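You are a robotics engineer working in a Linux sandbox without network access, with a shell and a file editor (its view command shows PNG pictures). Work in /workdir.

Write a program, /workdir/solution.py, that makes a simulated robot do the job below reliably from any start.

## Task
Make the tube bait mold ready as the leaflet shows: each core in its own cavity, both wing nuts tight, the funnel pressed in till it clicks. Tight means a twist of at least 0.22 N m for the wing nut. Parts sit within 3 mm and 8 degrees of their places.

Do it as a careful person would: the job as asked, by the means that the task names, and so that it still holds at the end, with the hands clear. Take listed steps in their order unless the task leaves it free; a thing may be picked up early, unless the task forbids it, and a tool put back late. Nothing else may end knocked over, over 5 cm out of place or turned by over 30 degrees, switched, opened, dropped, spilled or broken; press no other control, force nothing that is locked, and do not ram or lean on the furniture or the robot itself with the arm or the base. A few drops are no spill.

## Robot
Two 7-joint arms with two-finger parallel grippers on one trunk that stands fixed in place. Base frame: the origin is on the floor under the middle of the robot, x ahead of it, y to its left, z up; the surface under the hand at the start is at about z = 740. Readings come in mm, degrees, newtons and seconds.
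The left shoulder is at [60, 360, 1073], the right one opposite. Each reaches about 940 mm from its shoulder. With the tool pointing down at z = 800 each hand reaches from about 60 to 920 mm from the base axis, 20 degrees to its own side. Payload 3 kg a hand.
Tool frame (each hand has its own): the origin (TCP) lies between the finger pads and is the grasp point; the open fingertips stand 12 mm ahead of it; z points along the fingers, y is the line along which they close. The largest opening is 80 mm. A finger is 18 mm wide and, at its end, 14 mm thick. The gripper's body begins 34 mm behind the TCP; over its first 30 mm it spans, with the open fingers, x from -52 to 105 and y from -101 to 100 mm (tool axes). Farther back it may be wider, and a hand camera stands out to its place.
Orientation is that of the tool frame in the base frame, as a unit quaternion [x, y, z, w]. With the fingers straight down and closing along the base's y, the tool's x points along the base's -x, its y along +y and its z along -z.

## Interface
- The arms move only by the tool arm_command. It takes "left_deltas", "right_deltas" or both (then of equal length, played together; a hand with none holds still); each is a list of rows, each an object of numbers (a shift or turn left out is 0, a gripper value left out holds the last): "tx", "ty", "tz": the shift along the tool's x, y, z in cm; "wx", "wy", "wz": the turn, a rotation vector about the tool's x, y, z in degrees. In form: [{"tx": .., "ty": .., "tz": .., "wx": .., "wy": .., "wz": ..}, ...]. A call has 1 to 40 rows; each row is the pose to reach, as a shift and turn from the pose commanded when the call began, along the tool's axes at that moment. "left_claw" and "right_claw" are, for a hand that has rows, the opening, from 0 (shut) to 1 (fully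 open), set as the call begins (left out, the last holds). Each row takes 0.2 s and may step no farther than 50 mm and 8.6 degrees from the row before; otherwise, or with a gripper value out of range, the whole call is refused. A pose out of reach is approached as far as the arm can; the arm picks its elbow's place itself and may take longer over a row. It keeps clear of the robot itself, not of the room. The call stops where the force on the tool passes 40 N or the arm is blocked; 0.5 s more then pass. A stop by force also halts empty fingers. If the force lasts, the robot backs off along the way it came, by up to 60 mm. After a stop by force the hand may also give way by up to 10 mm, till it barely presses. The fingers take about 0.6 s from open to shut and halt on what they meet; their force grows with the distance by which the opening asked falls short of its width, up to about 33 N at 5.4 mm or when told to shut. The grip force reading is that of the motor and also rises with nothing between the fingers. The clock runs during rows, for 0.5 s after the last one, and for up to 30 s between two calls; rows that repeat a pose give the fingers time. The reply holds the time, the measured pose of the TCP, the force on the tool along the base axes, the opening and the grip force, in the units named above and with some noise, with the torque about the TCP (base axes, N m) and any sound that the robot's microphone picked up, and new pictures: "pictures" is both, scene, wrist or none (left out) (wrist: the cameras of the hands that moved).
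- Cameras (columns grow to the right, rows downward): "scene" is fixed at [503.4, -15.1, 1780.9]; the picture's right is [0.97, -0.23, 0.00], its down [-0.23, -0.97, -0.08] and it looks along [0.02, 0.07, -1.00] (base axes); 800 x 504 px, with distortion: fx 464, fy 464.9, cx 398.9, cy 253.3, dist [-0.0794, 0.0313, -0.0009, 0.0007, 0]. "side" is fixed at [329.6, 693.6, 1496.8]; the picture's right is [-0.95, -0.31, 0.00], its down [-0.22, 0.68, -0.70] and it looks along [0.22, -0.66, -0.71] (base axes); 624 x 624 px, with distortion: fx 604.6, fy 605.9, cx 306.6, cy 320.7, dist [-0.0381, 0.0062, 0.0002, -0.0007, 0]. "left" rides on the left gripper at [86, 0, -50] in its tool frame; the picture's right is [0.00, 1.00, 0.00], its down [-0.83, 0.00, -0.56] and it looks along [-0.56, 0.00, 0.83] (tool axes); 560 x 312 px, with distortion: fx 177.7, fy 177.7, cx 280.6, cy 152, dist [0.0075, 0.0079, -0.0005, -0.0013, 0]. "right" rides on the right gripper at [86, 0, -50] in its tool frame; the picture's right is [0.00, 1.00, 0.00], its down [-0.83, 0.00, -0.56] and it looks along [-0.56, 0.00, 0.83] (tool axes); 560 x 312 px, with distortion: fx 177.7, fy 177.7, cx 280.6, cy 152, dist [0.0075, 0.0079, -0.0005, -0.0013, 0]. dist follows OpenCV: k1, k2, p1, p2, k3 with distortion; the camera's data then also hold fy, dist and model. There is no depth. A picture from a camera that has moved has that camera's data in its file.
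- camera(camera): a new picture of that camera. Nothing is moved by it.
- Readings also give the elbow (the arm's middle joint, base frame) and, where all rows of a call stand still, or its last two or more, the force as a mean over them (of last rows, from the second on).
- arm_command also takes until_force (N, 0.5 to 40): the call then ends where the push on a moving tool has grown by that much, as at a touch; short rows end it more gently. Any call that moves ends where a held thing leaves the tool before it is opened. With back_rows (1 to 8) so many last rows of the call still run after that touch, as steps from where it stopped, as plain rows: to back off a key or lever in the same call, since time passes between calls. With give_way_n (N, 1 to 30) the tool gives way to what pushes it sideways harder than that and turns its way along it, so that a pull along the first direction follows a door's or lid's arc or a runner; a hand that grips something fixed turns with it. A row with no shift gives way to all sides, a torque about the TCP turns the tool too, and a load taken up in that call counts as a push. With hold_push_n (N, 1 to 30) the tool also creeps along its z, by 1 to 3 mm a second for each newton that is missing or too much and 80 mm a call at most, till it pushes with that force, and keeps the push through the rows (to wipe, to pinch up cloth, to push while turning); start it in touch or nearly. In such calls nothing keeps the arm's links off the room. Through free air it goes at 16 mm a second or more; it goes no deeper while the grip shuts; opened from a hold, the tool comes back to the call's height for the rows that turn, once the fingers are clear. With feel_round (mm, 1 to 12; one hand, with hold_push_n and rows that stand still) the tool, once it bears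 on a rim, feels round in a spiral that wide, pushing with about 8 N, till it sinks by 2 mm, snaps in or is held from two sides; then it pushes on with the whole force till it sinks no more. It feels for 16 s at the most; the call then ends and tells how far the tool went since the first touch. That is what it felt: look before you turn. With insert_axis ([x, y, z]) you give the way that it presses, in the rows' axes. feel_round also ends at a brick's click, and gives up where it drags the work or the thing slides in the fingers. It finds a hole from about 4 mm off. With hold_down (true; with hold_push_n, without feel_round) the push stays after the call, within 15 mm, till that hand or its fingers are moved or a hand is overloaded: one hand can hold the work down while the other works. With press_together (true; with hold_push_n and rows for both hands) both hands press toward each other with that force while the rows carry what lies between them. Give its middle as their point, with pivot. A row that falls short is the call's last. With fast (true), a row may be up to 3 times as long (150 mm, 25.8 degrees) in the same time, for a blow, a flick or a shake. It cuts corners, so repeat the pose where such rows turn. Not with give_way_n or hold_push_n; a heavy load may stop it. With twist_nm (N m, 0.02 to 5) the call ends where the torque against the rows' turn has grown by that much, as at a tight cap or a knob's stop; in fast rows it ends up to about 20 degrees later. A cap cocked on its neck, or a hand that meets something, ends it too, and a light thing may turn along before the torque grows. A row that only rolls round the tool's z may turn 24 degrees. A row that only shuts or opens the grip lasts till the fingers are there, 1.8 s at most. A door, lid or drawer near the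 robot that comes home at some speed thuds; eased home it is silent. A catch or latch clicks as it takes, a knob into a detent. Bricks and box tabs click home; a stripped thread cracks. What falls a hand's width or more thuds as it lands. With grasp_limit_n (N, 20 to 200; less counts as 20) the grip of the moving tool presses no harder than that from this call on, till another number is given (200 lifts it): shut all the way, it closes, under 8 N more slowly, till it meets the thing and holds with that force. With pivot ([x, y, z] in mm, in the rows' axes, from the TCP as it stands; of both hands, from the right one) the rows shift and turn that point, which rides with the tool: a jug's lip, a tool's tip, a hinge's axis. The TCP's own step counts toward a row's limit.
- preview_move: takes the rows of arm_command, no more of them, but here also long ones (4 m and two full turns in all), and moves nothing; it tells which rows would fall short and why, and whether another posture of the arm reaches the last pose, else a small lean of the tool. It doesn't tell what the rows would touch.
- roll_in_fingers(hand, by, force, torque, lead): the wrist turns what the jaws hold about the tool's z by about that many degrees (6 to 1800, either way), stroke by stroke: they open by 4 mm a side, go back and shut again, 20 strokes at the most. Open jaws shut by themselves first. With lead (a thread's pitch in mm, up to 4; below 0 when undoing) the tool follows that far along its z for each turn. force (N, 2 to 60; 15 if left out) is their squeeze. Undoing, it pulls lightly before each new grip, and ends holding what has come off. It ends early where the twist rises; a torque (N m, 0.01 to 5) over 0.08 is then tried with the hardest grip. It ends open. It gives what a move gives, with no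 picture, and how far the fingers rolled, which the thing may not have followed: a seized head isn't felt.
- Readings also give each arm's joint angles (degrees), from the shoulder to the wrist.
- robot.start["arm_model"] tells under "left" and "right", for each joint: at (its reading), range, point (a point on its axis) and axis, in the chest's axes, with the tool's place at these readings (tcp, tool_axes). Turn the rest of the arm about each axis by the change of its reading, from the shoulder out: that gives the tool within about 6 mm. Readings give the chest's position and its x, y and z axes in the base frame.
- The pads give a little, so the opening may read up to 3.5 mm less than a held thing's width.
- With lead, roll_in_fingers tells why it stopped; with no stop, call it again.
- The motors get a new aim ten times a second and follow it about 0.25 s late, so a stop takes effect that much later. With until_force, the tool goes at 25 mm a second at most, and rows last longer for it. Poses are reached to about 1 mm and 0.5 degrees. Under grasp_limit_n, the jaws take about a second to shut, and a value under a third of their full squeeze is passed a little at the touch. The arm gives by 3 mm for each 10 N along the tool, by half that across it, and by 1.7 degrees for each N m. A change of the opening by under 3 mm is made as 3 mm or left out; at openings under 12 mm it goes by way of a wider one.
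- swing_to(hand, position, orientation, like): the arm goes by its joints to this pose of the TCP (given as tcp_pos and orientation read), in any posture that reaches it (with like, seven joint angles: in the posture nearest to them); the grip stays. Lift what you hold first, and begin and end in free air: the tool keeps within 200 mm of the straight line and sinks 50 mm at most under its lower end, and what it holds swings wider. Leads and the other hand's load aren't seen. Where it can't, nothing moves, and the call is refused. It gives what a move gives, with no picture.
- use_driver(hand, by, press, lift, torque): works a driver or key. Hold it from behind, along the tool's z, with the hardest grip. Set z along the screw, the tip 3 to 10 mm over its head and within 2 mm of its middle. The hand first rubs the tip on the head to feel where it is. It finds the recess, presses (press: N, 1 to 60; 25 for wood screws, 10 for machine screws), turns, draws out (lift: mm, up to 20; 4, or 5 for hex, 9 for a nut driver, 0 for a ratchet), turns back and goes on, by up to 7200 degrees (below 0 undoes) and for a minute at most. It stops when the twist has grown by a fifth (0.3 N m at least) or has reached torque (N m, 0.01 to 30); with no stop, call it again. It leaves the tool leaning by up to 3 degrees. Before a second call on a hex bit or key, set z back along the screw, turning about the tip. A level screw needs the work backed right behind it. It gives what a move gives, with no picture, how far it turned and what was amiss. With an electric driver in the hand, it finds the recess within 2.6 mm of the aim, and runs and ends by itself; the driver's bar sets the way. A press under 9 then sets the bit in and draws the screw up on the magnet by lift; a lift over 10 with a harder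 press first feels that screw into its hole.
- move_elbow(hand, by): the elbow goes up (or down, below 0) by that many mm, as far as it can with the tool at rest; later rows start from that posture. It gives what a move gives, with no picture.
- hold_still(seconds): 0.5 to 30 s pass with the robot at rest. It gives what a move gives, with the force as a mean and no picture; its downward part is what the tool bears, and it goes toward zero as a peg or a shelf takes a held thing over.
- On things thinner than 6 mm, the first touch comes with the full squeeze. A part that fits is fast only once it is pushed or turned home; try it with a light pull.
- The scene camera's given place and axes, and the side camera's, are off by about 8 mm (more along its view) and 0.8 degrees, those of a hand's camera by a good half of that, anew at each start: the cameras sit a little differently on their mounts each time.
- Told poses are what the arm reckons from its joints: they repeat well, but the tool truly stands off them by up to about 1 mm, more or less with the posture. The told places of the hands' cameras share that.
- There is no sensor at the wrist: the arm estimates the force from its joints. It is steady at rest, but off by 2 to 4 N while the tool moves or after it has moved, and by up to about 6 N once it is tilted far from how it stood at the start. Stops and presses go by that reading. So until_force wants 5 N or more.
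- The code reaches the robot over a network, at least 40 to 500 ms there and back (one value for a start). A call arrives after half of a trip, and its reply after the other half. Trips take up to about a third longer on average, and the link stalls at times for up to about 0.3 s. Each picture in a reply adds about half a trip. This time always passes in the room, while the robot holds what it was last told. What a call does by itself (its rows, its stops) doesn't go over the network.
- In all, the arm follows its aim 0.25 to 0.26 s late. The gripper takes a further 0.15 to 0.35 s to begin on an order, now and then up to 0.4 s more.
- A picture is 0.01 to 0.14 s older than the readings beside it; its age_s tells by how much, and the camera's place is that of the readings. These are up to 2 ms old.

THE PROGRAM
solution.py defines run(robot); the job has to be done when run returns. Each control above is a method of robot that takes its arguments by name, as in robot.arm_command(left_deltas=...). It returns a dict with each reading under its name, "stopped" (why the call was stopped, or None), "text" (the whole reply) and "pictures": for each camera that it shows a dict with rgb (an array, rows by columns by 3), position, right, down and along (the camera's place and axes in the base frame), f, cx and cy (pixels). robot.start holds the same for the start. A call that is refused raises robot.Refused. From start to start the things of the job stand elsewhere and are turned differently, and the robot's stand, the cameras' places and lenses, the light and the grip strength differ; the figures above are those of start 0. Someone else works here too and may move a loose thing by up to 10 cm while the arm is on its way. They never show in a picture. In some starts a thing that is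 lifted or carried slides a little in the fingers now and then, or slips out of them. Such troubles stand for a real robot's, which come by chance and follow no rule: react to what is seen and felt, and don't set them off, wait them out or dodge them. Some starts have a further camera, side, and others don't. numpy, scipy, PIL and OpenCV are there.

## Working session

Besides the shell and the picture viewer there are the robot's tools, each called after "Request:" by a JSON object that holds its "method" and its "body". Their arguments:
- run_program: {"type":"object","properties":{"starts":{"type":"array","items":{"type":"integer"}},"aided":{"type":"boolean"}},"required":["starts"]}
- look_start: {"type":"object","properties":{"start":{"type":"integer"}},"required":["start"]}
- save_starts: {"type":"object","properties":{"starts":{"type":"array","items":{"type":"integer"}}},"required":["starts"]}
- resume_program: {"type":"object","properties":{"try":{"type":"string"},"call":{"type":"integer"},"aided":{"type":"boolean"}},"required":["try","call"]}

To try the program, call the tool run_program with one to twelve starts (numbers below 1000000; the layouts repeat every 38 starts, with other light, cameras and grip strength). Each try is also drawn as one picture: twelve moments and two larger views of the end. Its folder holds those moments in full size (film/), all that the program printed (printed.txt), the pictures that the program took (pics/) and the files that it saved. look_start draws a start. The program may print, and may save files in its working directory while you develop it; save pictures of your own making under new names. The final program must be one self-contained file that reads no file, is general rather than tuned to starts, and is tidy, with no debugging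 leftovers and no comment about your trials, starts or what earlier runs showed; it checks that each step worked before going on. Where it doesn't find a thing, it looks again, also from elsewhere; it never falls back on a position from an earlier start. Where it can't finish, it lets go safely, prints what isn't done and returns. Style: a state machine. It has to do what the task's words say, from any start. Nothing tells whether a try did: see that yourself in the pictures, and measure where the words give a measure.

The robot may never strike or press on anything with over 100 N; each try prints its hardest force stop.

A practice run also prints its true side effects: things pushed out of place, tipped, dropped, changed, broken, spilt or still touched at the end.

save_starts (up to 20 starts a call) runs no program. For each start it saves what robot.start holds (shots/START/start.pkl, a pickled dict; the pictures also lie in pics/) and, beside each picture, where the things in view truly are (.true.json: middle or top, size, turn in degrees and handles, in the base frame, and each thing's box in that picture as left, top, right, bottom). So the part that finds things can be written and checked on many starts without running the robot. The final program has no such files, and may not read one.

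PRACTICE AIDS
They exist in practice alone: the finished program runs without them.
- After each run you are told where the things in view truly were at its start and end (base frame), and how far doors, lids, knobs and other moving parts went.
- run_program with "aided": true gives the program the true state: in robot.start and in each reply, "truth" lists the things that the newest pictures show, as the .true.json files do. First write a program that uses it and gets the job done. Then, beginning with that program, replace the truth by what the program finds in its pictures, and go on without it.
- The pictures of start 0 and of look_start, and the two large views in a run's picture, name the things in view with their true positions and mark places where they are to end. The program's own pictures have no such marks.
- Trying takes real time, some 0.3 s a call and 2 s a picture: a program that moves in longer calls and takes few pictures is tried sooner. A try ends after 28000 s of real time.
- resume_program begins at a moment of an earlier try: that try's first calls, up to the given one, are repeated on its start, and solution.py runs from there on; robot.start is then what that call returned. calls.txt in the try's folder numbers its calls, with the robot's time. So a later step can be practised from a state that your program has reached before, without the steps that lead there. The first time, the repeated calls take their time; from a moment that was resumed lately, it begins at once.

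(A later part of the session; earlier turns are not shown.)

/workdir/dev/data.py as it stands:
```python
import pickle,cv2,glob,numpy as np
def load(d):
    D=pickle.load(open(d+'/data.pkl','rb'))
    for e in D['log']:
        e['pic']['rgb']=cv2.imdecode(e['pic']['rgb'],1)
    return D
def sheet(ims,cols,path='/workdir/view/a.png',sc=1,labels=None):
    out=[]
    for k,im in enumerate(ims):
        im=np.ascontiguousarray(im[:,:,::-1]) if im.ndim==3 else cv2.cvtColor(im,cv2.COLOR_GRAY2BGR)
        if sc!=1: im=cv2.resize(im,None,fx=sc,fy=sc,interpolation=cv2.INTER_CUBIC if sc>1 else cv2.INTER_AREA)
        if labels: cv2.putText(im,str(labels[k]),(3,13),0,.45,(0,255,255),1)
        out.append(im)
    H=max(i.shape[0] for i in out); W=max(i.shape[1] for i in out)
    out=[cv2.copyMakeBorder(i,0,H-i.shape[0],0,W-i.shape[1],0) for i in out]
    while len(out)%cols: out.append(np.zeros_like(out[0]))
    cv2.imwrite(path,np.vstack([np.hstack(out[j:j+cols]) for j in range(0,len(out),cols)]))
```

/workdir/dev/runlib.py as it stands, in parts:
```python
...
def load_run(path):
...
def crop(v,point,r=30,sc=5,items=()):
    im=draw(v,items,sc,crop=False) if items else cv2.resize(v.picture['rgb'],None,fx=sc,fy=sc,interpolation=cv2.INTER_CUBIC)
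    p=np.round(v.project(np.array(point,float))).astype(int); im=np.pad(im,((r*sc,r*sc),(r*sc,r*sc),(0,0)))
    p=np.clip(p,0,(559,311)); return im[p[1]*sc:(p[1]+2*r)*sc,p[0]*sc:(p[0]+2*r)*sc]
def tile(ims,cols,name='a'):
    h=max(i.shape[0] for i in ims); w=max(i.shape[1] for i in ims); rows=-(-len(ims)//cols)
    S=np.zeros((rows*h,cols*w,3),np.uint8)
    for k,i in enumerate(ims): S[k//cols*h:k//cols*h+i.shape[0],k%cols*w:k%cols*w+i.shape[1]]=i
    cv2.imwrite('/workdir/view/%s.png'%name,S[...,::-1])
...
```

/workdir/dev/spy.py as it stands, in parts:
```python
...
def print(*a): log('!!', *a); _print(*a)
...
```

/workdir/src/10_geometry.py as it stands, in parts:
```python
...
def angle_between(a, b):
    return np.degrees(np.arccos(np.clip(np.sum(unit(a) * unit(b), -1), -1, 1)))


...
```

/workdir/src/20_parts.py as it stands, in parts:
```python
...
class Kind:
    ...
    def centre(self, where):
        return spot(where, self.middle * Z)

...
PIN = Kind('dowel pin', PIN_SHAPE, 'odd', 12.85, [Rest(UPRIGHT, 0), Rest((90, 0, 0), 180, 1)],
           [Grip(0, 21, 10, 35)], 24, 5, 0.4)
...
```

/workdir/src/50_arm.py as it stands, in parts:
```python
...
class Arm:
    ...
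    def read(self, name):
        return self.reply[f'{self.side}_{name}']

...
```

```bash
cd /workdir && ls runs/ && ls runs/022* && cat dev/h.sh dev/c.sh dev/sum.py dev/runlib.py dev/spy.py dev/inject.py
```

```text
002_start1
004_start0
005_start0
006_start0
007_start0
008_start0
009_start0
010_start0
011_start0
012_start0
013_start0
014_start0
015_start0
016_start1
016_start20
016_start3
016_start9
017_start0
018_start0
019_start0
019_start1
019_start2
019_start3
019_start4
019_start5
019_start6
019_start7
020_start1
020_start2
020_start3
020_start4
020_start5
020_start6
020_start7
020_start8
021_start10
021_start11
021_start12
021_start13
021_start14
021_start15
021_start16
021_start17
021_start9
022_start18
022_start19
022_start21
022_start22
022_start23
022_start24
022_start25
022_start26
runs/022_start18:
calls.txt
film
film.png
out.txt
pics
pics.pkl
printed.txt
solution.py

runs/022_start19:
calls.txt
film
film.png
out.txt
pics
pics.pkl
printed.txt
solution.py

runs/022_start21:
calls.txt
film
film.png
out.txt
pics
pics.pkl
printed.txt
solution.py

runs/022_start22:
calls.txt
film
film.png
out.txt
pics
pics.pkl
printed.txt
solution.py

runs/022_start23:
calls.txt
film
film.png
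out.txt
pics
pics.pkl
printed.txt
solution.py

runs/022_start24:
calls.txt
film
film.png
out.txt
pics
pics.pkl
printed.txt
solution.py

runs/022_start25:
calls.txt
film
film.png
out.txt
pics
pics.pkl
printed.txt
solution.py

runs/022_start26:
calls.txt
film
film.png
out.txt
pics
pics.pkl
printed.txt
solution.py
# h.sh RUN from to PATTERN : high-level log
awk -v a=$2 -v b=$3 'NR>=a && NR<=b {print NR": "$0}' /workdir/runs/$1/out.txt | grep -v "^[0-9]*:       c\|:     pic\|: SURVEY\|: FIND\|: RECOVER\|: CHOOSE\|: INSPECT\|slab\|   mold\|   lid " | grep -E "${4:-.}" | sed -e 's/  */ /g; s/ \[call.*//; s/dowel //g' | cut -c1-${5:-165}
# c.sh RUN from to : compact log lines
sed -n "$2,$3p" /workdir/runs/$1/out.txt | grep -v '^    pic' | sed -e "s/'hold_push_n'/HP/; s/'twist_nm'/TW/; s/'[a-z]*_claw'/c/; s/'until_force'/UF/; s/'pictures': 'wrist'/P/; s/ ([a-z]* hand)//; s/the force on the tool changed by as much as was asked/touch/; s/^ *//; s/, /,/g" | { if [ -z "$4" ]; then sed -e "s/ q \[[^]]* \([-0-9]*\)\]/ q7 \1/"; else cat; fi; } | cut -c1-${5:-170}
import sys,glob,re
for d in sorted(glob.glob('/workdir/runs/%s_start*'%sys.argv[1]),key=lambda d:int(d.split('start')[1])):
    try: L=open(d+'/out.txt').read().splitlines()
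    except Exception: print(d,'no log'); continue
    print('==',d.split('/')[-1],L[-1][:90] if L else '')
    st=''
    for i,l in enumerate(L):
        if re.match('[A-Z_]+ .*call',l): st=l
        if l.startswith('!!') and 'ready' not in l: print('  ',l[3:110],'@',st.split()[0],re.search(r'call (\d+)',st).group(1),'L%d'%(i+1))
        if 'Traceback' in l: print('\n'.join(L[-5:]))
exec(open('/workdir/dev/lib.py').read())
KINDS={k.name:k for k in CORES+[PIN,LID,NUT,FUNNEL,MOLD,CLOSED_MOLD,RACK,LEAFLET]}
def load_run(path):
    import os
    fs=sorted((f for f in glob.glob(path+'/pics/*.png') if '/000_' not in f),key=lambda f:int(os.path.basename(f).split('_')[0]))
    V={};F=[];f=open(path+'/pics.pkl','rb')
    while True:
        try: e=pickle.load(f)
        except Exception: break
        if 'fit' in e: F.append(e); continue
        p=dict(e['pic']); p['rgb']=cv2.imread(fs[e['n']])[...,::-1].copy() if p['rgb'] is None else cv2.imdecode(p['rgb'],1)
        c=Camera.__new__(Camera); c.told_mount=e['told']; c.mount_error=e['err']; c.table_tint=e['tint']
        v=View(p,c,e['tool'],e['opening']); v.truth=e['truth']; v.e=e; v.n=e['n']; V[e['n']]=v
    last={}
    for v in V.values(): last[v.e['side']]=v.camera
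    for v in V.values(): v.camera=last[v.e['side']]
    return V,F
def crop(v,point,r=30,sc=5,items=()):
    im=draw(v,items,sc,crop=False) if items else cv2.resize(v.picture['rgb'],None,fx=sc,fy=sc,interpolation=cv2.INTER_CUBIC)
    p=np.round(v.project(np.array(point,float))).astype(int); im=np.pad(im,((r*sc,r*sc),(r*sc,r*sc),(0,0)))
    p=np.clip(p,0,(559,311)); return im[p[1]*sc:(p[1]+2*r)*sc,p[0]*sc:(p[0]+2*r)*sc]
def tile(ims,cols,name='a'):
    h=max(i.shape[0] for i in ims); w=max(i.shape[1] for i in ims); rows=-(-len(ims)//cols)
    S=np.zeros((rows*h,cols*w,3),np.uint8)
    for k,i in enumerate(ims): S[k//cols*h:k//cols*h+i.shape[0],k%cols*w:k%cols*w+i.shape[1]]=i
    cv2.imwrite('/workdir/view/%s.png'%name,S[...,::-1])
def surveys(V,F):
    """lists of views that each FIND used"""
    out=[];cur=[];prev=None
    for n in sorted(V):
        s=V[n].e['state']
        if s in('survey','calibrate'):
            cur.append(V[n])
        elif cur: out.append(cur);cur=[]
    if cur: out.append(cur)
    return out
def fit_things(F,upto,names):
    T={}
    for e in F:
        if max(e['views'] or [0])>upto: break
        if e['kind'] in names and e['fit'] in('leaflet','slab','judge'): T[e['kind']]=Thing(KINDS[e['kind']],e['pose'],e['q'])
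    return T


# ================================================================ DEV ONLY
import pickle, time, sys, traceback
np.set_printoptions(suppress=True, precision=1, linewidth=220)
_out = open('out.txt', 'w'); _pics = open('pics.pkl', 'wb'); _t0 = time.time(); _S = {'truth': [], 'n': 0, 'calls': 0, 'state': '', 'clock': 0}
_print = print
def log(*a): _out.write(' '.join(map(str, a)) + '\n'); _out.flush()
def print(*a): log('!!', *a); _print(*a)
_KNOWN = ('clock', 'left_', 'right_', 'chest', 'left joints', 'right joints', 'pictures')
class _Spy:
    def __init__(s, r): s.r = r; s.start = r.start; s.Refused = r.Refused
    def __getattr__(s, n):
        f = getattr(s.r, n)
        def call(**k):
            r = f(**k); _S['calls'] += 1; _S['clock'] = r.get('clock', _S['clock']); h = 'left' if 'left_deltas' in k or k.get('hand') == 'left' else 'right'
            if r.get('pictures') and 'truth' in r: _S['truth'] = r['truth']
            extra = [l.split('; the commanded')[0][:150] for l in r['text'].split('\n') if not l.startswith(_KNOWN) and l.strip()]
            opts = {a: (round(b, 2) if isinstance(b, float) else b) for a, b in k.items() if 'deltas' not in a and a != 'insert_axis'}
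            if h + '_tcp_pos' in r: log('      c%d' % _S['calls'], h[0], len(k.get(h + '_deltas', [])), opts or '', r[h + '_tcp_pos'], 'F', r[h + '_wrist_force'], 'Mz', r[h + '_wrist_torque'][2], 'w', r[h + '_grip_width'], 'q', np.round(r[h + '_joint angles']).astype(int), extra or '')
            return r
        return call
def _vs(t):
    N = {'upper half': 'upper mold half', 'funnel': 'sprue funnel', 'rack': 'pin rack', 'leaflet': 'mold leaflet'}.get(t.kind.name, 'mold core' if 'core' in t.kind.name else t.kind.name)
    k = t.kind
    for c in CORES + [PIN, FUNNEL]:
        if c.name == k.name: k = c
    m = spot(t.pose, (k.shape.corners.min(0) + k.shape.corners.max(0)) / 2)
    if N == 'mold leaflet': m = spot(t.pose, (0, 96.5, 132))
    T = [u for u in _S['truth'] if u['name'] == N]
    s = '%s q%.2f %s yaw %.0f tilt %.0f' % (t.kind.name, t.quality, m, heading(t.pose), angle_between(t.pose[:3, 2], Z))
    if T:
        u = min(T, key=lambda u: math.dist(u['centre'], m)); s += ' | off %s yaw %.0f tilt %.0f' % (m - u['centre'], u['yaw'], u['tilt'])
    return s
def _wrap(owner, name, after):
    f = owner[name] if isinstance(owner, dict) else getattr(owner, name)
    def g(*a, **k):
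        r = f(*a, **k); after(r, *a); return r
    if isinstance(owner, dict): owner[name] = g
    else: setattr(owner, name, g)
def _keep(v, arm):
    v.n = _S['n']; _S['n'] += 1
    p = dict(v.picture); p['rgb'] = None
    pickle.dump(dict(n=v.n, state=_S['state'], task=_S['job'].task.name, side=arm.side, pic=p, tool=v.tool, opening=v.opening, truth=_S['truth'], told=arm.camera.told_mount, err=arm.camera.mount_error.copy(), tint=arm.camera.table_tint, call=_S['calls']), _pics); _pics.flush()
    log('    pic', v.n)
def _fit(tag, t, views):
    pickle.dump(dict(fit=tag, kind=t.kind.name, pose=t.pose, q=t.quality, views=[v.n for v in views], task=_S['job'].task.name, state=_S['state']), _pics); _pics.flush()
    log('  ', tag, _vs(t), [v.n for v in views])
_wrap(Arm, 'look', _keep)
_G = globals()
_wrap(_G, 'locate_again', lambda r, t, l, v: _fit('again', r, v))
_wrap(_G, 'locate_held', lambda r, k, w, v: (_fit('held', r, [v]), log('      moved', (inverse(v.tool) @ r.pose)[:3, 3] - (inverse(v.tool) @ w)[:3, 3], turn_vector(v.tool[:3, :3].T @ r.pose[:3, :3] @ w[:3, :3].T @ v.tool[:3, :3]))))
_wrap(_G, 'find_leaflet', lambda r, m, a: _fit('leaflet', r, m.views))
_wrap(_G, 'find_lid', lambda r, m, *a: _fit('lid', r, best_views(m.views, r.centre, 4)))
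_wrap(_G, 'find_slab', lambda r, k, m, *a: _fit('slab', r, best_views(m.views, r.centre, 4)))
_wrap(_G, 'judge', lambda r, k, w, v: _S.__setitem__('judged', (r, v)) or (sys._getframe(2).f_code.co_name in ('pick', 'calibrate') and _fit('judge', r, v)))
_wrap(Task, 'sighted', lambda r, t, m, v: _fit('sighted ' + ('yes' if r else 'NO') + ' d%s' % (_S['judged'][0].pose[:3, 3] - (m @ t.seat)[:3, 3]), *_S['judged']))
_wrap(Job, 'sight_mold', lambda r, j, v, *a: log('   mold', r[:3, 3], 'moved', r[:3, 3] - j.arm.mold[:3, 3], '%.2f' % (heading(r) - heading(j.arm.mold))))
_wrap(Job, 'replan', lambda r, j, *a: log('   plan NONE') if not j.plan else log('   plan', j.plan.arm.side, 'cost %.1f' % j.plan.cost, 'seats' if j.plan.seats else 'to %s' % j.thing.kind.centre(j.plan.goal), 'loose' * j.plan.grasp.loose, 'w', j.plan.grasp.width, 'pick', j.plan.pick[:3, 3], 'lean', lean_of(j.plan.pick)[:2], lean_of(j.plan.goal @ j.plan.grasp.tool)[:2]))
_wrap(Job, 'find', lambda r, j: [_fit('found', t, best_views(j.views, t.centre, 3)) for t in j.loose])
_wrap(Job, 'calibrate', lambda r, j: [log('   cal', a.side, a.mold[:3, 3], '%.2f' % heading(a.mold), a.camera.mount_error) for a in j.arms])
def _state(name):
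    f = getattr(Job, name)
    def g(self):
        _S['state'] = name; _S['job'] = self
        log('%s %s  [call %d clock %.0f real %.0f]' % (name.upper(), self.task.name, _S['calls'], _S['clock'], time.time() - _t0))
        return f(self)
    setattr(Job, name, g)
for _s in State:
    if _s is not State.END: _state(_s.name.lower())
def run(robot):
    _S['truth'] = robot.start.get('truth', [])
    try: Job(_Spy(robot)).run()
    except Exception: log(traceback.format_exc()); raise
    log('END [call %d clock %.0f real %.0f pics %d]' % (_S['calls'], _S['clock'], time.time() - _t0, _S['n']))
# dev only: lets go of the load over the mold now and then, to practise the recovery
_travel = Job.travel; _dropped = {}
def _dropping(self, goal, opening=WIDE):
    arm = self.arm
    if '_rng' not in _S: _S['_rng'] = np.random.default_rng(int(self.robot.start['left_tcp_pos'][0] * 10) + SEED)
    rng = _S['_rng']
    if self.held is not None and self.plan.seats and _S['state'] == 'carry' and self.task not in _dropped:
        _dropped[self.task] = 1
        if rng.random() < CHANCE.get(self.task.kind.name.split()[-1], 0):
            route = self.room(self.thing).route(arm, arm.pose, goal, arm.opening, Thing(self.thing.kind, self.held))
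            local = [spot(inverse(self.mold.pose) @ p, (0, 0, 8)) for p in route or []]
            over = [k for k, p in enumerate(local) if abs(p[0]) < 105 and abs(p[1]) < 68]
            if over:
                k = int(rng.choice(over[:max(1, len(over) - 2)]))
                arm.follow(route[:max(1, k - 1)])
                if self.holding():
                    arm.command(route[max(1, k - 1):k + 2] + route[min(k + 1, len(route) - 1):][:1], arm.opening + 8)
                    arm.grip(0)
                    log('   DROPPED at', local[k])
                raise Setback('injected drop')
    return _travel(self, goal, opening)
Job.travel = _dropping
```

```bash
cd /workdir && python3 dev/sum.py 022 | cut -c1-200; cat dev/t16.py; cat dev/p9.py; cat dev/t17.py
```

```text
== 022_start18 END [call 618 clock 1660 real 1978 pics 199]
   green core: it is not where it was seen @ INSPECT 127 L245
   second dowel pin: injected drop @ CARRY 293 L532
   second dowel pin: it is not where it was seen @ INSPECT 348 L633
   second dowel pin: the fingers did not get hold of it as planned @ PICK 413 L737
   second dowel pin: it is no longer where it was @ PICK 489 L863
   second dowel pin: it is not where it was seen @ INSPECT 544 L967
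   second dowel pin: there is no way to take it @ INSPECT 605 L1062
   Not done: second dowel pin, upper half, first wing nut, second wing nut, funnel. @ LEAVE 617 L1071
== 022_start19 END [call 520 clock 1531 real 1797 pics 167]
   red core: it is not where it was seen @ INSPECT 67 L131
   first dowel pin: injected drop @ CARRY 197 L374
   second dowel pin: there is no way to take it @ INSPECT 266 L502
   second dowel pin: it is not where it was seen @ INSPECT 313 L583
   second dowel pin: there is no way to take it @ INSPECT 359 L664
   second dowel pin: there is no way to take it @ INSPECT 407 L748
   second dowel pin: it is not where it was seen @ INSPECT 455 L829
   second dowel pin: there is no way to take it @ INSPECT 501 L909
   Not done: second dowel pin, upper half, first wing nut, second wing nut, funnel. @ LEAVE 519 L919
== 022_start21 END [call 1530 clock 4172 real 4586 pics 397]
   yellow core: it has slipped @ CARRY 106 L191
   yellow core: it has slipped @ CARRY 162 L292
   blue core: it has slipped @ CARRY 306 L548
   blue core: it has slipped @ CARRY 360 L645
   blue core: the fingers met something on their way down @ PICK 415 L749
   blue core: it has slipped @ CARRY 499 L884
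   first dowel pin: injected drop @ CARRY 601 L1065
   second dowel pin: there is no way to take it @ INSPECT 677 L1203
   second dowel pin: injected drop @ CARRY 737 L1304
   upper half: injected drop @ CARRY 869 L1537
   second wing nut: injected drop @ CARRY 1182 L2019
   second wing nut: it has slipped @ CARRY 1247 L2119
   funnel: injected drop @ CARRY 1442 L2393
== 022_start22 END [call 676 clock 1860 real 2191 pics 223]
   first dowel pin: injected drop @ CARRY 169 L315
   first dowel pin: it has slipped @ CARRY 249 L451
   second dowel pin: injected drop @ CARRY 373 L668
   second dowel pin: there is no way to take it @ INSPECT 425 L762
   second dowel pin: the fingers did not get hold of it as planned @ PICK 486 L867
   second dowel pin: it is not where it was seen @ INSPECT 544 L967
   second dowel pin: there is no way to take it @ INSPECT 603 L1067
   second dowel pin: it is not where it was seen @ INSPECT 664 L1168
   Not done: second dowel pin, upper half, first wing nut, second wing nut, funnel. @ LEAVE 675 L1176
== 022_start23 END [call 1318 clock 3302 real 3724 pics 327]
   first dowel pin: injected drop @ CARRY 171 L317
   first dowel pin: it has slipped @ CARRY 248 L448
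   second dowel pin: the fingers did not get hold of it as planned @ PICK 351 L631
   second dowel pin: there is no way to take it @ INSPECT 403 L722
   second dowel pin: injected drop @ CARRY 466 L829
   upper half: injected drop @ CARRY 599 L1064
   second wing nut: it is not in sight @ CHOOSE 826 L1398
   second wing nut: it has slipped @ CARRY 899 L1519
   second wing nut: it has slipped @ CARRY 900 L1523
   funnel: injected drop @ CARRY 1172 L1875
   funnel: it has slipped @ CARRY 1229 L1968
== 022_start24 END [call 1349 clock 3612 real 4205 pics 337]
   first dowel pin: injected drop @ CARRY 169 L314
   second dowel pin: injected drop @ CARRY 252 L461
   first wing nut: it has slipped @ CARRY 409 L745
   first wing nut: it has slipped @ CARRY 411 L751
   first wing nut: injected drop @ CARRY 490 L882
   first wing nut: the fingers did not get hold of it as planned @ PICK 573 L1019
   second wing nut: it has been moved often and is no nearer to its seat @ PICK 1081 L1765
   second wing nut: it has been moved often and is no nearer to its seat @ PICK 1132 L1849
   second wing nut: it has been moved often and is no nearer to its seat @ PICK 1189 L1941
   second wing nut: it has been moved often and is no nearer to its seat @ PICK 1238 L2025
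   second wing nut: it has been moved often and is no nearer to its seat @ PICK 1294 L2116
   second wing nut: it is not in sight @ CHOOSE 1342 L2190
   Not done: second wing nut, funnel. @ LEAVE 1348 L2200
== 022_start25 END [call 1381 clock 3685 real 4243 pics 339]
   yellow core: it has slipped @ CARRY 107 L191
   yellow core: it has slipped @ CARRY 162 L291
   yellow core: it has slipped @ CARRY 224 L400
   first dowel pin: injected drop @ CARRY 408 L741
   second dowel pin: injected drop @ CARRY 465 L840
   upper half: injected drop @ CARRY 650 L1171
   first wing nut: injected drop @ CARRY 772 L1388
   second wing nut: injected drop @ CARRY 1016 L1745
   second wing nut: it is not where it was seen @ INSPECT 1095 L1885
   funnel: injected drop @ CARRY 1300 L2161
== 022_start26 END [call 611 clock 1685 real 2014 pics 209]
   yellow core: it has slipped @ CARRY 114 L200
   first dowel pin: injected drop @ CARRY 243 L448
   second dowel pin: there is no way to take it @ INSPECT 313 L582
   second dowel pin: there is no way to take it @ INSPECT 367 L673
   second dowel pin: it is not where it was seen @ INSPECT 421 L772
   second dowel pin: it is not where it was seen @ INSPECT 482 L870
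   second dowel pin: it is not where it was seen @ INSPECT 539 L965
   second dowel pin: there is no way to take it @ INSPECT 596 L1057
   Not done: second dowel pin, upper half, first wing nut, second wing nut, funnel. @ LEAVE 610 L1065
exec(open('/workdir/dev/runlib.py').read())
# t16.py RUNGLOB [last n]: FIND on the recorded surveys, against the truth
NAME={'dowel pin':'dowel pin','upper half':'upper mold half','wing nut':'wing nut','funnel':'sprue funnel'}
def mkjob(run,V,F,S):
    start=pickle.load(open('/workdir/shots/%d/start.pkl'%(int(run.split('start')[1])%38),'rb'))
    class R: pass
    R.start=start; R.Refused=KeyError
    job=Job(R); T=fit_things(F,S[-1].n,('leaflet','lower half'))
    job.leaflet,job.mold,job.views=T['leaflet'],T['lower half'],S
    job.area=table_area(Mosaic(surveys(V,F)[0],TABLE+8))
    names=[t.name for t in job.tasks]; k=names.index(S[-1].e['task']); job.task=job.tasks[k]
    for t in job.tasks[:k]:
        t.sitting=Thing(t.showing,job.mold.pose@t.seat); t.fastened=True
        if t.kind is LID: job.mold.kind=CLOSED_MOLD
    for a in job.arms: a.mold=job.mold.pose
    return job
def report(job,S):
    U={(u['name'],tuple(u['centre'])):u for v in S for u in v.truth}.values(); out=[]
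    for t in job.loose:
        m=spot(t.pose,(t.kind.shape.corners.min(0)+t.kind.shape.corners.max(0))/2)
        off=min([math.dist(u['centre'],m) for u in U if u['name']==NAME.get(t.kind.name,'mold core')] or [999])
        out.append('%s %.2f%s'%(t.kind.name.split()[0 if 'core' in t.kind.name else -1],t.quality,'' if off<4 else ' OFF%.0f'%off))
    miss=len([t for t in job.tasks if not t.sitting])-len(job.loose)
    return ', '.join(out)+(' MISSING %d'%miss if miss else '')
if __name__=='__main__' and len(sys.argv)>1:
  for run in sorted(glob.glob('/workdir/runs/'+sys.argv[1])):
    V,F=load_run(run); SS=surveys(V,F)
    for k,S in list(enumerate(SS))[-int(sys.argv[2]):] if sys.argv[2]!='0' else [(0,SS[0])]:
        if len(S)<8: continue
        t0=time.time(); job=mkjob(run,V,F,S); job.find()
        print(run.split('/')[-1],k,job.task.name,'|',report(job,S),'%.0fs'%(time.time()-t0),flush=True)
import sys; A=sys.argv[1:]; sys.argv=sys.argv[:1]
exec(open('/workdir/dev/t16.py').read())
_fp=find_parts; ims=[]
def find_parts(kind,count,mosaic,area,floor,known):
    if kind is not PIN: return _fp(kind,count,mosaic,area,floor,known)
    chart = cv2.GaussianBlur(mosaic.chart(kind.paint, known) * area, (0, 0), 3/CELL)
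    P=list(peaks(chart,80,18)); r=[(k,round(float(v),2),round(math.dist(p,c[:2]))) for k,(p,v) in enumerate(P) if math.dist(p,c[:2])<12]
    near=[v.besides(known) for v in best_views(mosaic.views,c,3)]
    print('   rank',r,'top',[round(float(v),2) for _,v in P[:16:3]],'true match %.2f'%locate(PIN,c,look_up(floor,c),near,8).quality,'leaning %.2f'%locate_leaning(PIN,c,look_up(floor,c),near).quality)
    im=np.dstack([np.uint8(np.clip(chart*300,0,255))]*3); q=cell_of(c); cv2.circle(im,(int(q[1]),int(q[0])),10,(255,0,0)); ims.append(im[130:442,170:680].copy())
    ims.append(np.dstack([np.uint8(near[0].paint('odd')*255)]*3)//2+near[0].rgb//2)
    return []
for a in A:
    b,s,k,x,y=a.split(':'); run='/workdir/runs/%s_start%s'%(b,s); V,F=load_run(run); SS=surveys(V,F); S=SS[int(k)]; job=mkjob(run,V,F,S)
    for v in S[-4:]:
        for o in SS[0]:
            if int(k) and o.camera is v.camera and np.abs(o.tool-v.tool).max()<2 and o.e['state']=='calibrate': v.earlier=o; print('earlier',(inverse(o.tool)@v.tool)[:3,3],turn_vector(o.tool[:3,:3].T@v.tool[:3,:3]))
    c=np.array(min([u['centre'] for v in S for u in v.truth if u['name']=='dowel pin'],key=lambda p:math.dist(p[:2],(float(x),float(y)))))
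    print(a,c); job.find()
tile(ims,2)
import sys; A=sys.argv[1:]; __name__='x'
exec(open('/workdir/dev/t11.py').read())
for i in map(int,A):
    s=pickle.load(open(f'shots/{i}/start.pkl','rb')); robot=types.SimpleNamespace(start=s)
    arms=[Arm(robot,h) for h in('left','right')]
    L=layout(i)
    if not L: continue
    T,M,area=L; T=[t for t in T if t.kind not in CORES+[PIN]]+[Thing(k,seat_of(k,0,M.pose)) for k in CORES]; rng=np.random.default_rng(i); out=[]; t00=time.time()
    lf=[t for t in T if t.kind is LEAFLET][0]
    for case in ('leaflet','leaflet','leaflet'):
        room=Room(T); yaw=rng.uniform(0,180); lying=PIN.rests[1]
        if case=='table':
            while True:
                p=M.pose[:2,3]+rng.uniform((-190,-300),(170,300))
                if look_up(cv2.dilate(room.tops,disc(16)),p)<=TABLE and room.leaflet_gap(np.append(p,745)[None])>15: break
            w=PIN.resting(lying,*p,TABLE,yaw)
        if case=='side':
            sg=rng.choice((-1,1)); w=M.pose@PIN.resting(lying,rng.uniform(-70,70),sg*62.5,0,90)
        if case=='plate': w=M.pose@PIN.resting(lying,rng.uniform(-45,45),23,PLATE,rng.uniform(70,110))
        if case=='step': w=M.pose@PIN.resting(PIN.rests[0],rng.uniform(-60,60),51,12,0)
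        if case=='leaflet': w=lf.pose@PIN.resting(lying,rng.uniform(-150,150),-4,0,90+rng.uniform(-15,15))
        if case=='end': w=M.pose@PIN.resting(lying,rng.choice((-1,1))*99.5,rng.choice((-1,1))*rng.uniform(28,50),0,0)
        if case=='stepl': w=M.pose@PIN.resting(lying,rng.uniform(-60,60),rng.choice((-1,1))*50.5,12,90)
        txt=case+':'
        for n in range(5):
            P=Planner(PIN,arms,room,area,seat_of(PIN,int(rng.integers(2)) if n==0 else k,M.pose),rng); k=0 if spot(inverse(M.pose),P.seats[0,:3,3])[0]<0 else 1; p=P.plan(w,None,.7,0,n==0)
            if not p:
                G=PIN.loose_grasps(w); po=w@np.array([g.tool for g in G]); W=np.array([g.width for g in G]); ok=np.zeros(len(G),bool)
                for x in np.unique(W): ok[W==x]=room.depth(po[W==x],x,x+GAPE)<0
                txt+='NONE%s clear %d reach %s room %s picks %d'%(spot(inverse(M.pose),PIN.centre(w)).round(),ok.sum(),[int(np.isfinite(a.chain.solve(po[ok])[0]).sum()) if ok.any() else 0 for a in arms],[int(np.isfinite(room.strain(a,po[ok],40)).sum()) for a in arms],len(P.picks(w[None],G,lambda a:0))); break
            txt+='%s%.1f%s'%(p.arm.side[0],p.cost,'L' if p.grasp.loose else '')
            w=p.goal
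            if p.seats: txt+='(%.0f)'%np.linalg.norm(lean_of(p.goal@p.grasp.tool)); break
        out.append(txt)
    print(i,' '.join(out),'%.0fs'%(time.time()-t00),flush=True)
```

```bash
cd /workdir && sh dev/h.sh 022_start18 520 1071 "again|plan|found pin|judge|!!|DROPPED|PICK" 150; echo; sh dev/h.sh 022_start22 660 1176 "again|plan|found pin|judge|!!|DROPPED|PICK" 150
```

```text
524: judge pin q0.96 [ 446.1 -373.8 753.3] yaw -0 tilt 0 | off [0.1 0.2 0.3] yaw -114 tilt 0 [84]
531: DROPPED at [81.6 20.4 73.5]
532: !! second pin: injected drop
618: plan left cost 5.3 to [470. -90. 752.9] w 10 pick [ 648.7 -120.5 766.9] lean [-3.1 -0.7] [ -0. -55.]
632: again pin q0.37 [ 654.4 -124.5 744.9] yaw 147 tilt 90 | off [ 5.4 0.5 -6.1] yaw -37 tilt 54 [104, 105]
633: !! second pin: it is not where it was seen
715: plan NONE
727: again pin q0.55 [613.1 -63.7 774.5] yaw 90 tilt 90 | off [-35.9 61.3 23.5] yaw -37 tilt 54 [125, 126, 127]
728: plan right cost 6.8 to [480. -90. 744.9] loose w 14 pick [624.8 -61. 785. ] lean [-0. 0.] [-0. 0.]
729: PICK second pin
734: judge pin q0.83 [613.7 -62.5 774.5] yaw 90 tilt 90 | off [-35.3 62.5 23.5] yaw -37 tilt 54 [128]
737: !! second pin: the fingers did not get hold of it as planned
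820: plan left cost 5.0 to [480. -70. 752.9] w 10 pick [ 648. -123.4 766.9] lean [-3.5 -2. ] [45. -0.]
837: again pin q0.48 [ 644.2 -125.2 744.7] yaw 45 tilt 90 | off [-4.8 -0.2 -6.3] yaw -37 tilt 54 [148, 149, 150]
838: plan right cost 10.1 to [ 470. -100. 744.9] loose w 18 pick [ 649. -139.8 755.4] lean [11.6 3.2] [11.6 3.2]
853: again pin q0.51 [ 644.7 -124.9 744.8] yaw 44 tilt 90 | off [-4.3 0.1 -6.2] yaw -37 tilt 54 [151, 152, 153]
854: plan right cost 8.4 to [480. -80. 744.9] loose w 18 pick [ 649.1 -139.6 755.5] lean [11.6 2.9] [11.6 2.9]
855: PICK second pin
862: judge pin q0.14 [ 644.7 -124.9 744.8] yaw 44 tilt 90 | off [-4.3 0.1 -6.2] yaw -37 tilt 54 [154]
863: !! second pin: it is no longer where it was
947: plan left cost 3.2 seats w 10 pick [851.6 174.2 769.8] lean [-17.5 -30.3] [ -8.9 -33.9]
966: again pin q0.39 [851.7 164.4 744.5] yaw 1 tilt 90 | off [201.7 116.4 -25.5] yaw -45 tilt 0 [174, 175, 176]
967: !! second pin: it is not where it was seen
1048: plan NONE
1060: again pin q0.67 [ 572.5 -294.2 751.4] yaw 16 tilt 50 | off [ -76.5 -169.2 0.4] yaw -37 tilt 54 [196, 197, 198]
1061: plan NONE
1062: !! second pin: there is no way to take it
1071: !! Not done: second pin, upper half, first wing nut, second wing nut, funnel.

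660: judge pin q0.90 [ 608.7 -336.1 753.1] yaw -0 tilt 0 | off [ 1.7 -1.1 0.1] yaw -4 tilt 0 [112]
667: DROPPED at [103.4 9.9 65. ]
668: !! second pin: injected drop
751: plan NONE
760: again pin q0.70 [ 749.4 -123.8 744.8] yaw 82 tilt 90 | off [ 0.4 -0.8 -0.2] yaw 74 tilt 90 [132, 133]
761: plan NONE
762: !! second pin: there is no way to take it
845: plan right cost 5.3 to [580. -50. 745.3] loose w 26 pick [ 781. -298.2 763. ] lean [0. 0.] [0. 0.]
857: again pin q0.49 [ 787.3 -301.5 744.9] yaw 1 tilt 90 | off [ 38.3 -178.5 -0.1] yaw 74 tilt 90 [153, 154, 155]
858: plan right cost 5.0 to [580. -40. 744.9] loose w 26 pick [ 780.3 -301.6 752.9] lean [-0. -0.] [-0. -0.]
859: PICK second pin
864: judge pin q0.43 [ 787.4 -301.5 744.9] yaw 1 tilt 90 | off [ 38.4 -178.5 -0.1] yaw 74 tilt 90 [156]
867: !! second pin: the fingers did not get hold of it as planned
954: plan NONE
966: again pin q0.34 [ 785.6 -308. 762. ] yaw -0 tilt 90 | off [ 36.6 -185. 17. ] yaw 74 tilt 90 [176, 177, 178]
967: !! second pin: it is not where it was seen
1053: plan NONE
1065: again pin q0.63 [ 575.7 -215.4 748.4] yaw -10 tilt 29 | off [-173.3 -92.4 3.4] yaw 74 tilt 90 [198, 199, 200]
1066: plan NONE
1067: !! second pin: there is no way to take it
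1155: plan NONE
1167: again pin q0.31 [ 787.1 -252.5 761. ] yaw 0 tilt 90 | off [ 38.1 -129.5 16. ] yaw 74 tilt 90 [220, 221, 222]
1168: !! second pin: it is not where it was seen
1176: !! Not done: second pin, upper half, first wing nut, second wing nut, funnel.
```

```bash
cd /workdir && sh dev/h.sh 022_start19 365 919 "again|plan|found pin|judge|!!|DROPPED|PICK" 150; cat dev/drops.py; cat dev/lib.py
```

```text
366: judge pin q1.14 [628.4 6. 753.5] yaw 0 tilt 0 | off [1.4 0. 0.5] yaw -56 tilt 0 [61]
373: DROPPED at [-40.1 -20.4 82.6]
374: !! first pin: injected drop
450: plan right cost 2.9 seats w 10 pick [ 795.9 -343.8 768.3] lean [-33.8 -9.1] [ 17.5 -30.4]
461: again pin q0.94 [ 796.4 -346.2 753.4] yaw 0 tilt 0 | off [ 0.4 -0.2 0.4] yaw -122 tilt 0 [76, 77]
462: plan right cost 2.4 seats w 10 pick [ 794.7 -345.2 768.7] lean [-17.5 -30.3] [ 17.5 -30.4]
463: PICK first pin
468: judge pin q0.76 [ 795.5 -346.1 753.4] yaw 0 tilt 0 | off [-0.5 -0.1 0.4] yaw -122 tilt 0 [78]
489: plan NONE
500: again pin q0.50 [ 963.8 -180.9 744.9] yaw 169 tilt 90 | off [ -36.2 -298.9 -0.1] yaw 4 tilt 90 [81, 82]
501: plan NONE
502: !! second pin: there is no way to take it
569: plan NONE
582: again pin q0.36 [ 964. -188.1 744.9] yaw 25 tilt 90 | off [ -36. -306.1 -0.1] yaw 4 tilt 90 [97, 98]
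583: !! second pin: it is not where it was seen
647: plan NONE
662: again pin q0.61 [ 673.1 -187.9 751.4] yaw 12 tilt 47 | off [-126.9 -285.9 -18.6] yaw -62 tilt 0 [113, 114, 115]
663: plan NONE
664: !! second pin: there is no way to take it
729: plan NONE
746: again pin q0.48 [ 907.1 -372.9 745.3] yaw 32 tilt 90 | off [ 107.1 -470.9 -24.7] yaw -62 tilt 0 [130, 131, 132]
747: plan NONE
748: !! second pin: there is no way to take it
811: plan right cost 6.6 to [ 630. -100. 744.9] loose w 20 pick [ 899.5 -563.5 755.8] lean [ -9.1 -34.8] [25.3 25.6]
828: again pin q0.23 [ 912.8 -566.5 745. ] yaw 98 tilt 90 | off [ 112.8 -664.5 -25. ] yaw -62 tilt 0 [147, 148, 149]
829: !! second pin: it is not where it was seen
890: plan NONE
907: again pin q0.52 [ 971.3 -112.2 744.8] yaw 0 tilt 90 | off [ -28.7 -230.2 -0.2] yaw 4 tilt 90 [164, 165, 166]
908: plan NONE
909: !! second pin: there is no way to take it
919: !! Not done: second pin, upper half, first wing nut, second wing nut, funnel.
exec(open('/workdir/dev/runlib.py').read())
# drops.py BATCH kindword : true place and close pictures of the thing at the last survey
import re
NAME={'pin':'dowel pin','half':'upper mold half','nut':'wing nut','funnel':'sprue funnel','core':'mold core'}
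ims=[]
for s in sys.argv[3:]:
    d='/workdir/runs/%s_start%s'%(sys.argv[1],s); V,F=load_run(d); S=surveys(V,F)[-1]
    mold=[e['pose'] for e in F if e['kind']=='lower half'][-1]
    T={}
    for v in S:
        for u in v.truth:
            if u['name']==NAME[sys.argv[2]]: T[tuple(u['centre'])]=u
    for u in T.values():
        c=np.array(u['centre']); l=spot(inverse(mold),c)
        if abs(abs(l[0])-68)<2 and abs(l[1]-30)<2: continue
        print(s,'local',l.round(0),'yaw',u['yaw'],'tilt',u['tilt'],'base',c)
        r=45 if sys.argv[2]!='half' else 110
        ims+=[cv2.resize(crop(v,c,r,4),(300,300),interpolation=cv2.INTER_AREA) for v in best_views(S,c,2)]
tile(ims,4)
import glob,sys,time,pickle
sys.path.insert(0,'/workdir/dev')
from data import load,sheet
for _f in sorted(glob.glob('/workdir/src/[0-9]*.py')): exec(compile(open(_f).read(),_f,'exec'))
np.set_printoptions(suppress=True,precision=2,linewidth=200)
def mkviews(log):
    cams={}; out=[]
    for e in log:
        h=e['cam']
        if h not in('left','right'): continue
        s=e['read']; T=pose(s[h+'_tcp_pos'],Rotation.from_quat(s[h+'_orientation']).as_matrix())
        cams.setdefault(h,Camera(e['pic'],T))
        v=View(e['pic'],cams[h],T,s[h+'_grip_width']); v.tag=e['tag']; v.hand=h; v.truth=e.get('truth'); out.append(v)
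    return cams,out
def draw(v,items,sc=3,pad=14,crop=True,mask=False):
    im=cv2.resize(v.picture['rgb'],None,fx=sc,fy=sc,interpolation=cv2.INTER_CUBIC); P=[]
    if mask:
        m=cv2.resize(v.free,None,fx=sc,fy=sc,interpolation=cv2.INTER_NEAREST)>.5; im[~m]=im[~m]//2+np.array([0,0,90],np.uint8)
    for s,T in items:
        l=trace(s,T,v); P.append(l.pixels)
        for p,b in zip(l.pixels,l.bounding):
            q=np.round((p+.5)*sc-.5).astype(int); im[q[1],q[0]]=(0,255,255) if b else (255,0,255)
            if sc>=4: im[q[1]:q[1]+2,q[0]:q[0]+2]=im[q[1],q[0]]
    P=np.vstack(P)
    if crop and len(P):
        a=np.maximum(P.min(0)-pad,0).astype(int)*sc; b=(P.max(0)+pad).astype(int)*sc; im=im[a[1]:b[1],a[0]:b[0]]
    return im
NOM=pose((86,0,-50),np.column_stack([Y,(-0.8277,0,-0.5612),(-0.5612,0,0.8277)]))
def true_thing(t):
    n=t['name']; c=np.array(t['centre']); R=turn(t['yaw']*Z)
    if n=='mold core':
        k=int(np.argmin(abs(np.array((40,45,50,55))-max(t['size'])))); L=40+5*k
        return Thing(CORES[k],pose([*(c-(L/2-8)*R[:,1])[:2],c[2]-11.5],R))
    if n=='dowel pin': return Thing(PIN,pose(c-13*Z))
    if n=='upper mold half': return Thing(LID,pose(c-23*Z,R))
    if n=='pin rack': return Thing(RACK,pose([*c[:2],TABLE],R))
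    if n=='wing nut': R=R@turn(t['tilt']*X); return Thing(NUT,pose(c-11*R[:,2],R))
    if n=='sprue funnel': R=R@turn(t['tilt']*X); return Thing(FUNNEL,pose(c-17*R[:,2],R))
    if n=='mold leaflet': return Thing(LEAFLET,flat_pose(*c[:2],TABLE,t['yaw'])@pose((0,-96.5,0)))
def true_things(seen):
    T=[true_thing(t) for t in seen]; T=[t for t in T if t]
    r=[t for t in T if t.kind is RACK]
    if r: T.append(Thing(MOLD,flat_pose(r[0].pose[0,3]-95,r[0].pose[1,3]+260,TABLE,-90)))
    return T
def versus(t,TT):
    o=min((u for u in TT if u.kind is t.kind),key=lambda u:np.linalg.norm(u.centre-t.centre))
    a=np.linalg.norm(turn_vector(o.pose[:3,:3].T@t.pose[:3,:3]))
    if t.kind in(PIN,FUNNEL,NUT): a=angle_between(o.pose[:3,2],t.pose[:3,2])
    if t.kind is RACK: a=min(a,180-a)
    return np.linalg.norm(o.centre-t.centre),a
```

```bash
cd /workdir && cat > dev/p10.py <<'E'
exec(open('/workdir/dev/runlib.py').read())
V,F=load_run('/workdir/runs/022_start18'); c=np.array((649,-125,751.))
ims=[crop(V[n],c,32,4) for n in (100,101,102,103,104,105,148,149,150,151,152,154)]
tile(ims,6)
for e in F:
    if e['kind']=='dowel pin' and e['fit']=='found': print(e['fit'],round(e['q'],2),PIN.centre(e['pose']),angle_between(e['pose'][:3,2],Z).round(),e['views'])
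print([u for u in V[104].truth if 'pin' in u['name']])
print([e['pose'] for e in F if e['kind']=='lower half'][-1])
E
python3 dev/p10.py
```

```text
found 1.14 [ 446.78 -373.63  752.88] 0.0 [7, 6, 8]
found 0.6 [825.53 -37.1  753.24] 0.0 [25, 21, 24]
found 1.11 [ 446.8  -372.71  752.63] 0.0 [44, 43, 45]
found 0.54 [834.35 -35.94 744.89] 90.0 [50, 59, 58]
found 0.6 [ 649.21 -122.4   752.8 ] 122.0 [102, 92, 100]
found 0.43 [600.74 -61.15 769.58] 96.0 [122, 121, 123]
found 0.58 [ 648.64 -124.54  751.72] 49.0 [146, 144, 147]
found 0.47 [852.77 173.59 752.82] 0.0 [168, 162, 169]
found 0.38 [ 574.54 -294.69  753.03] 116.0 [188, 185, 187]
[{'name': 'dowel pin', 'centre': [650.0, 48.0, 770.0], 'size': [10.0, 10.0, 26.0], 'yaw': -45.0, 'tilt': 0, 'foot_top_z': [757.0, 783.0]}, {'name': 'dowel pin', 'centre': [649.0, -125.0, 751.0], 'size': [10.0, 10.0, 26.0], 'yaw': -37.0, 'tilt': 54, 'foot_top_z': [738.0, 764.0]}, {'name': 'pin rack', 'centre': [715.0, -280.0, 748.0], 'size': [150.0, 44.0, 16.0], 'yaw': -90.0, 'tilt': 0, 'foot_top_z': [740.0, 756.0]}]
[[  0.     1.    -0.   620.44]
 [ -1.     0.    -0.   -19.35]
 [ -0.     0.     1.   741.08]
 [  0.     0.     0.     1.  ]]
```

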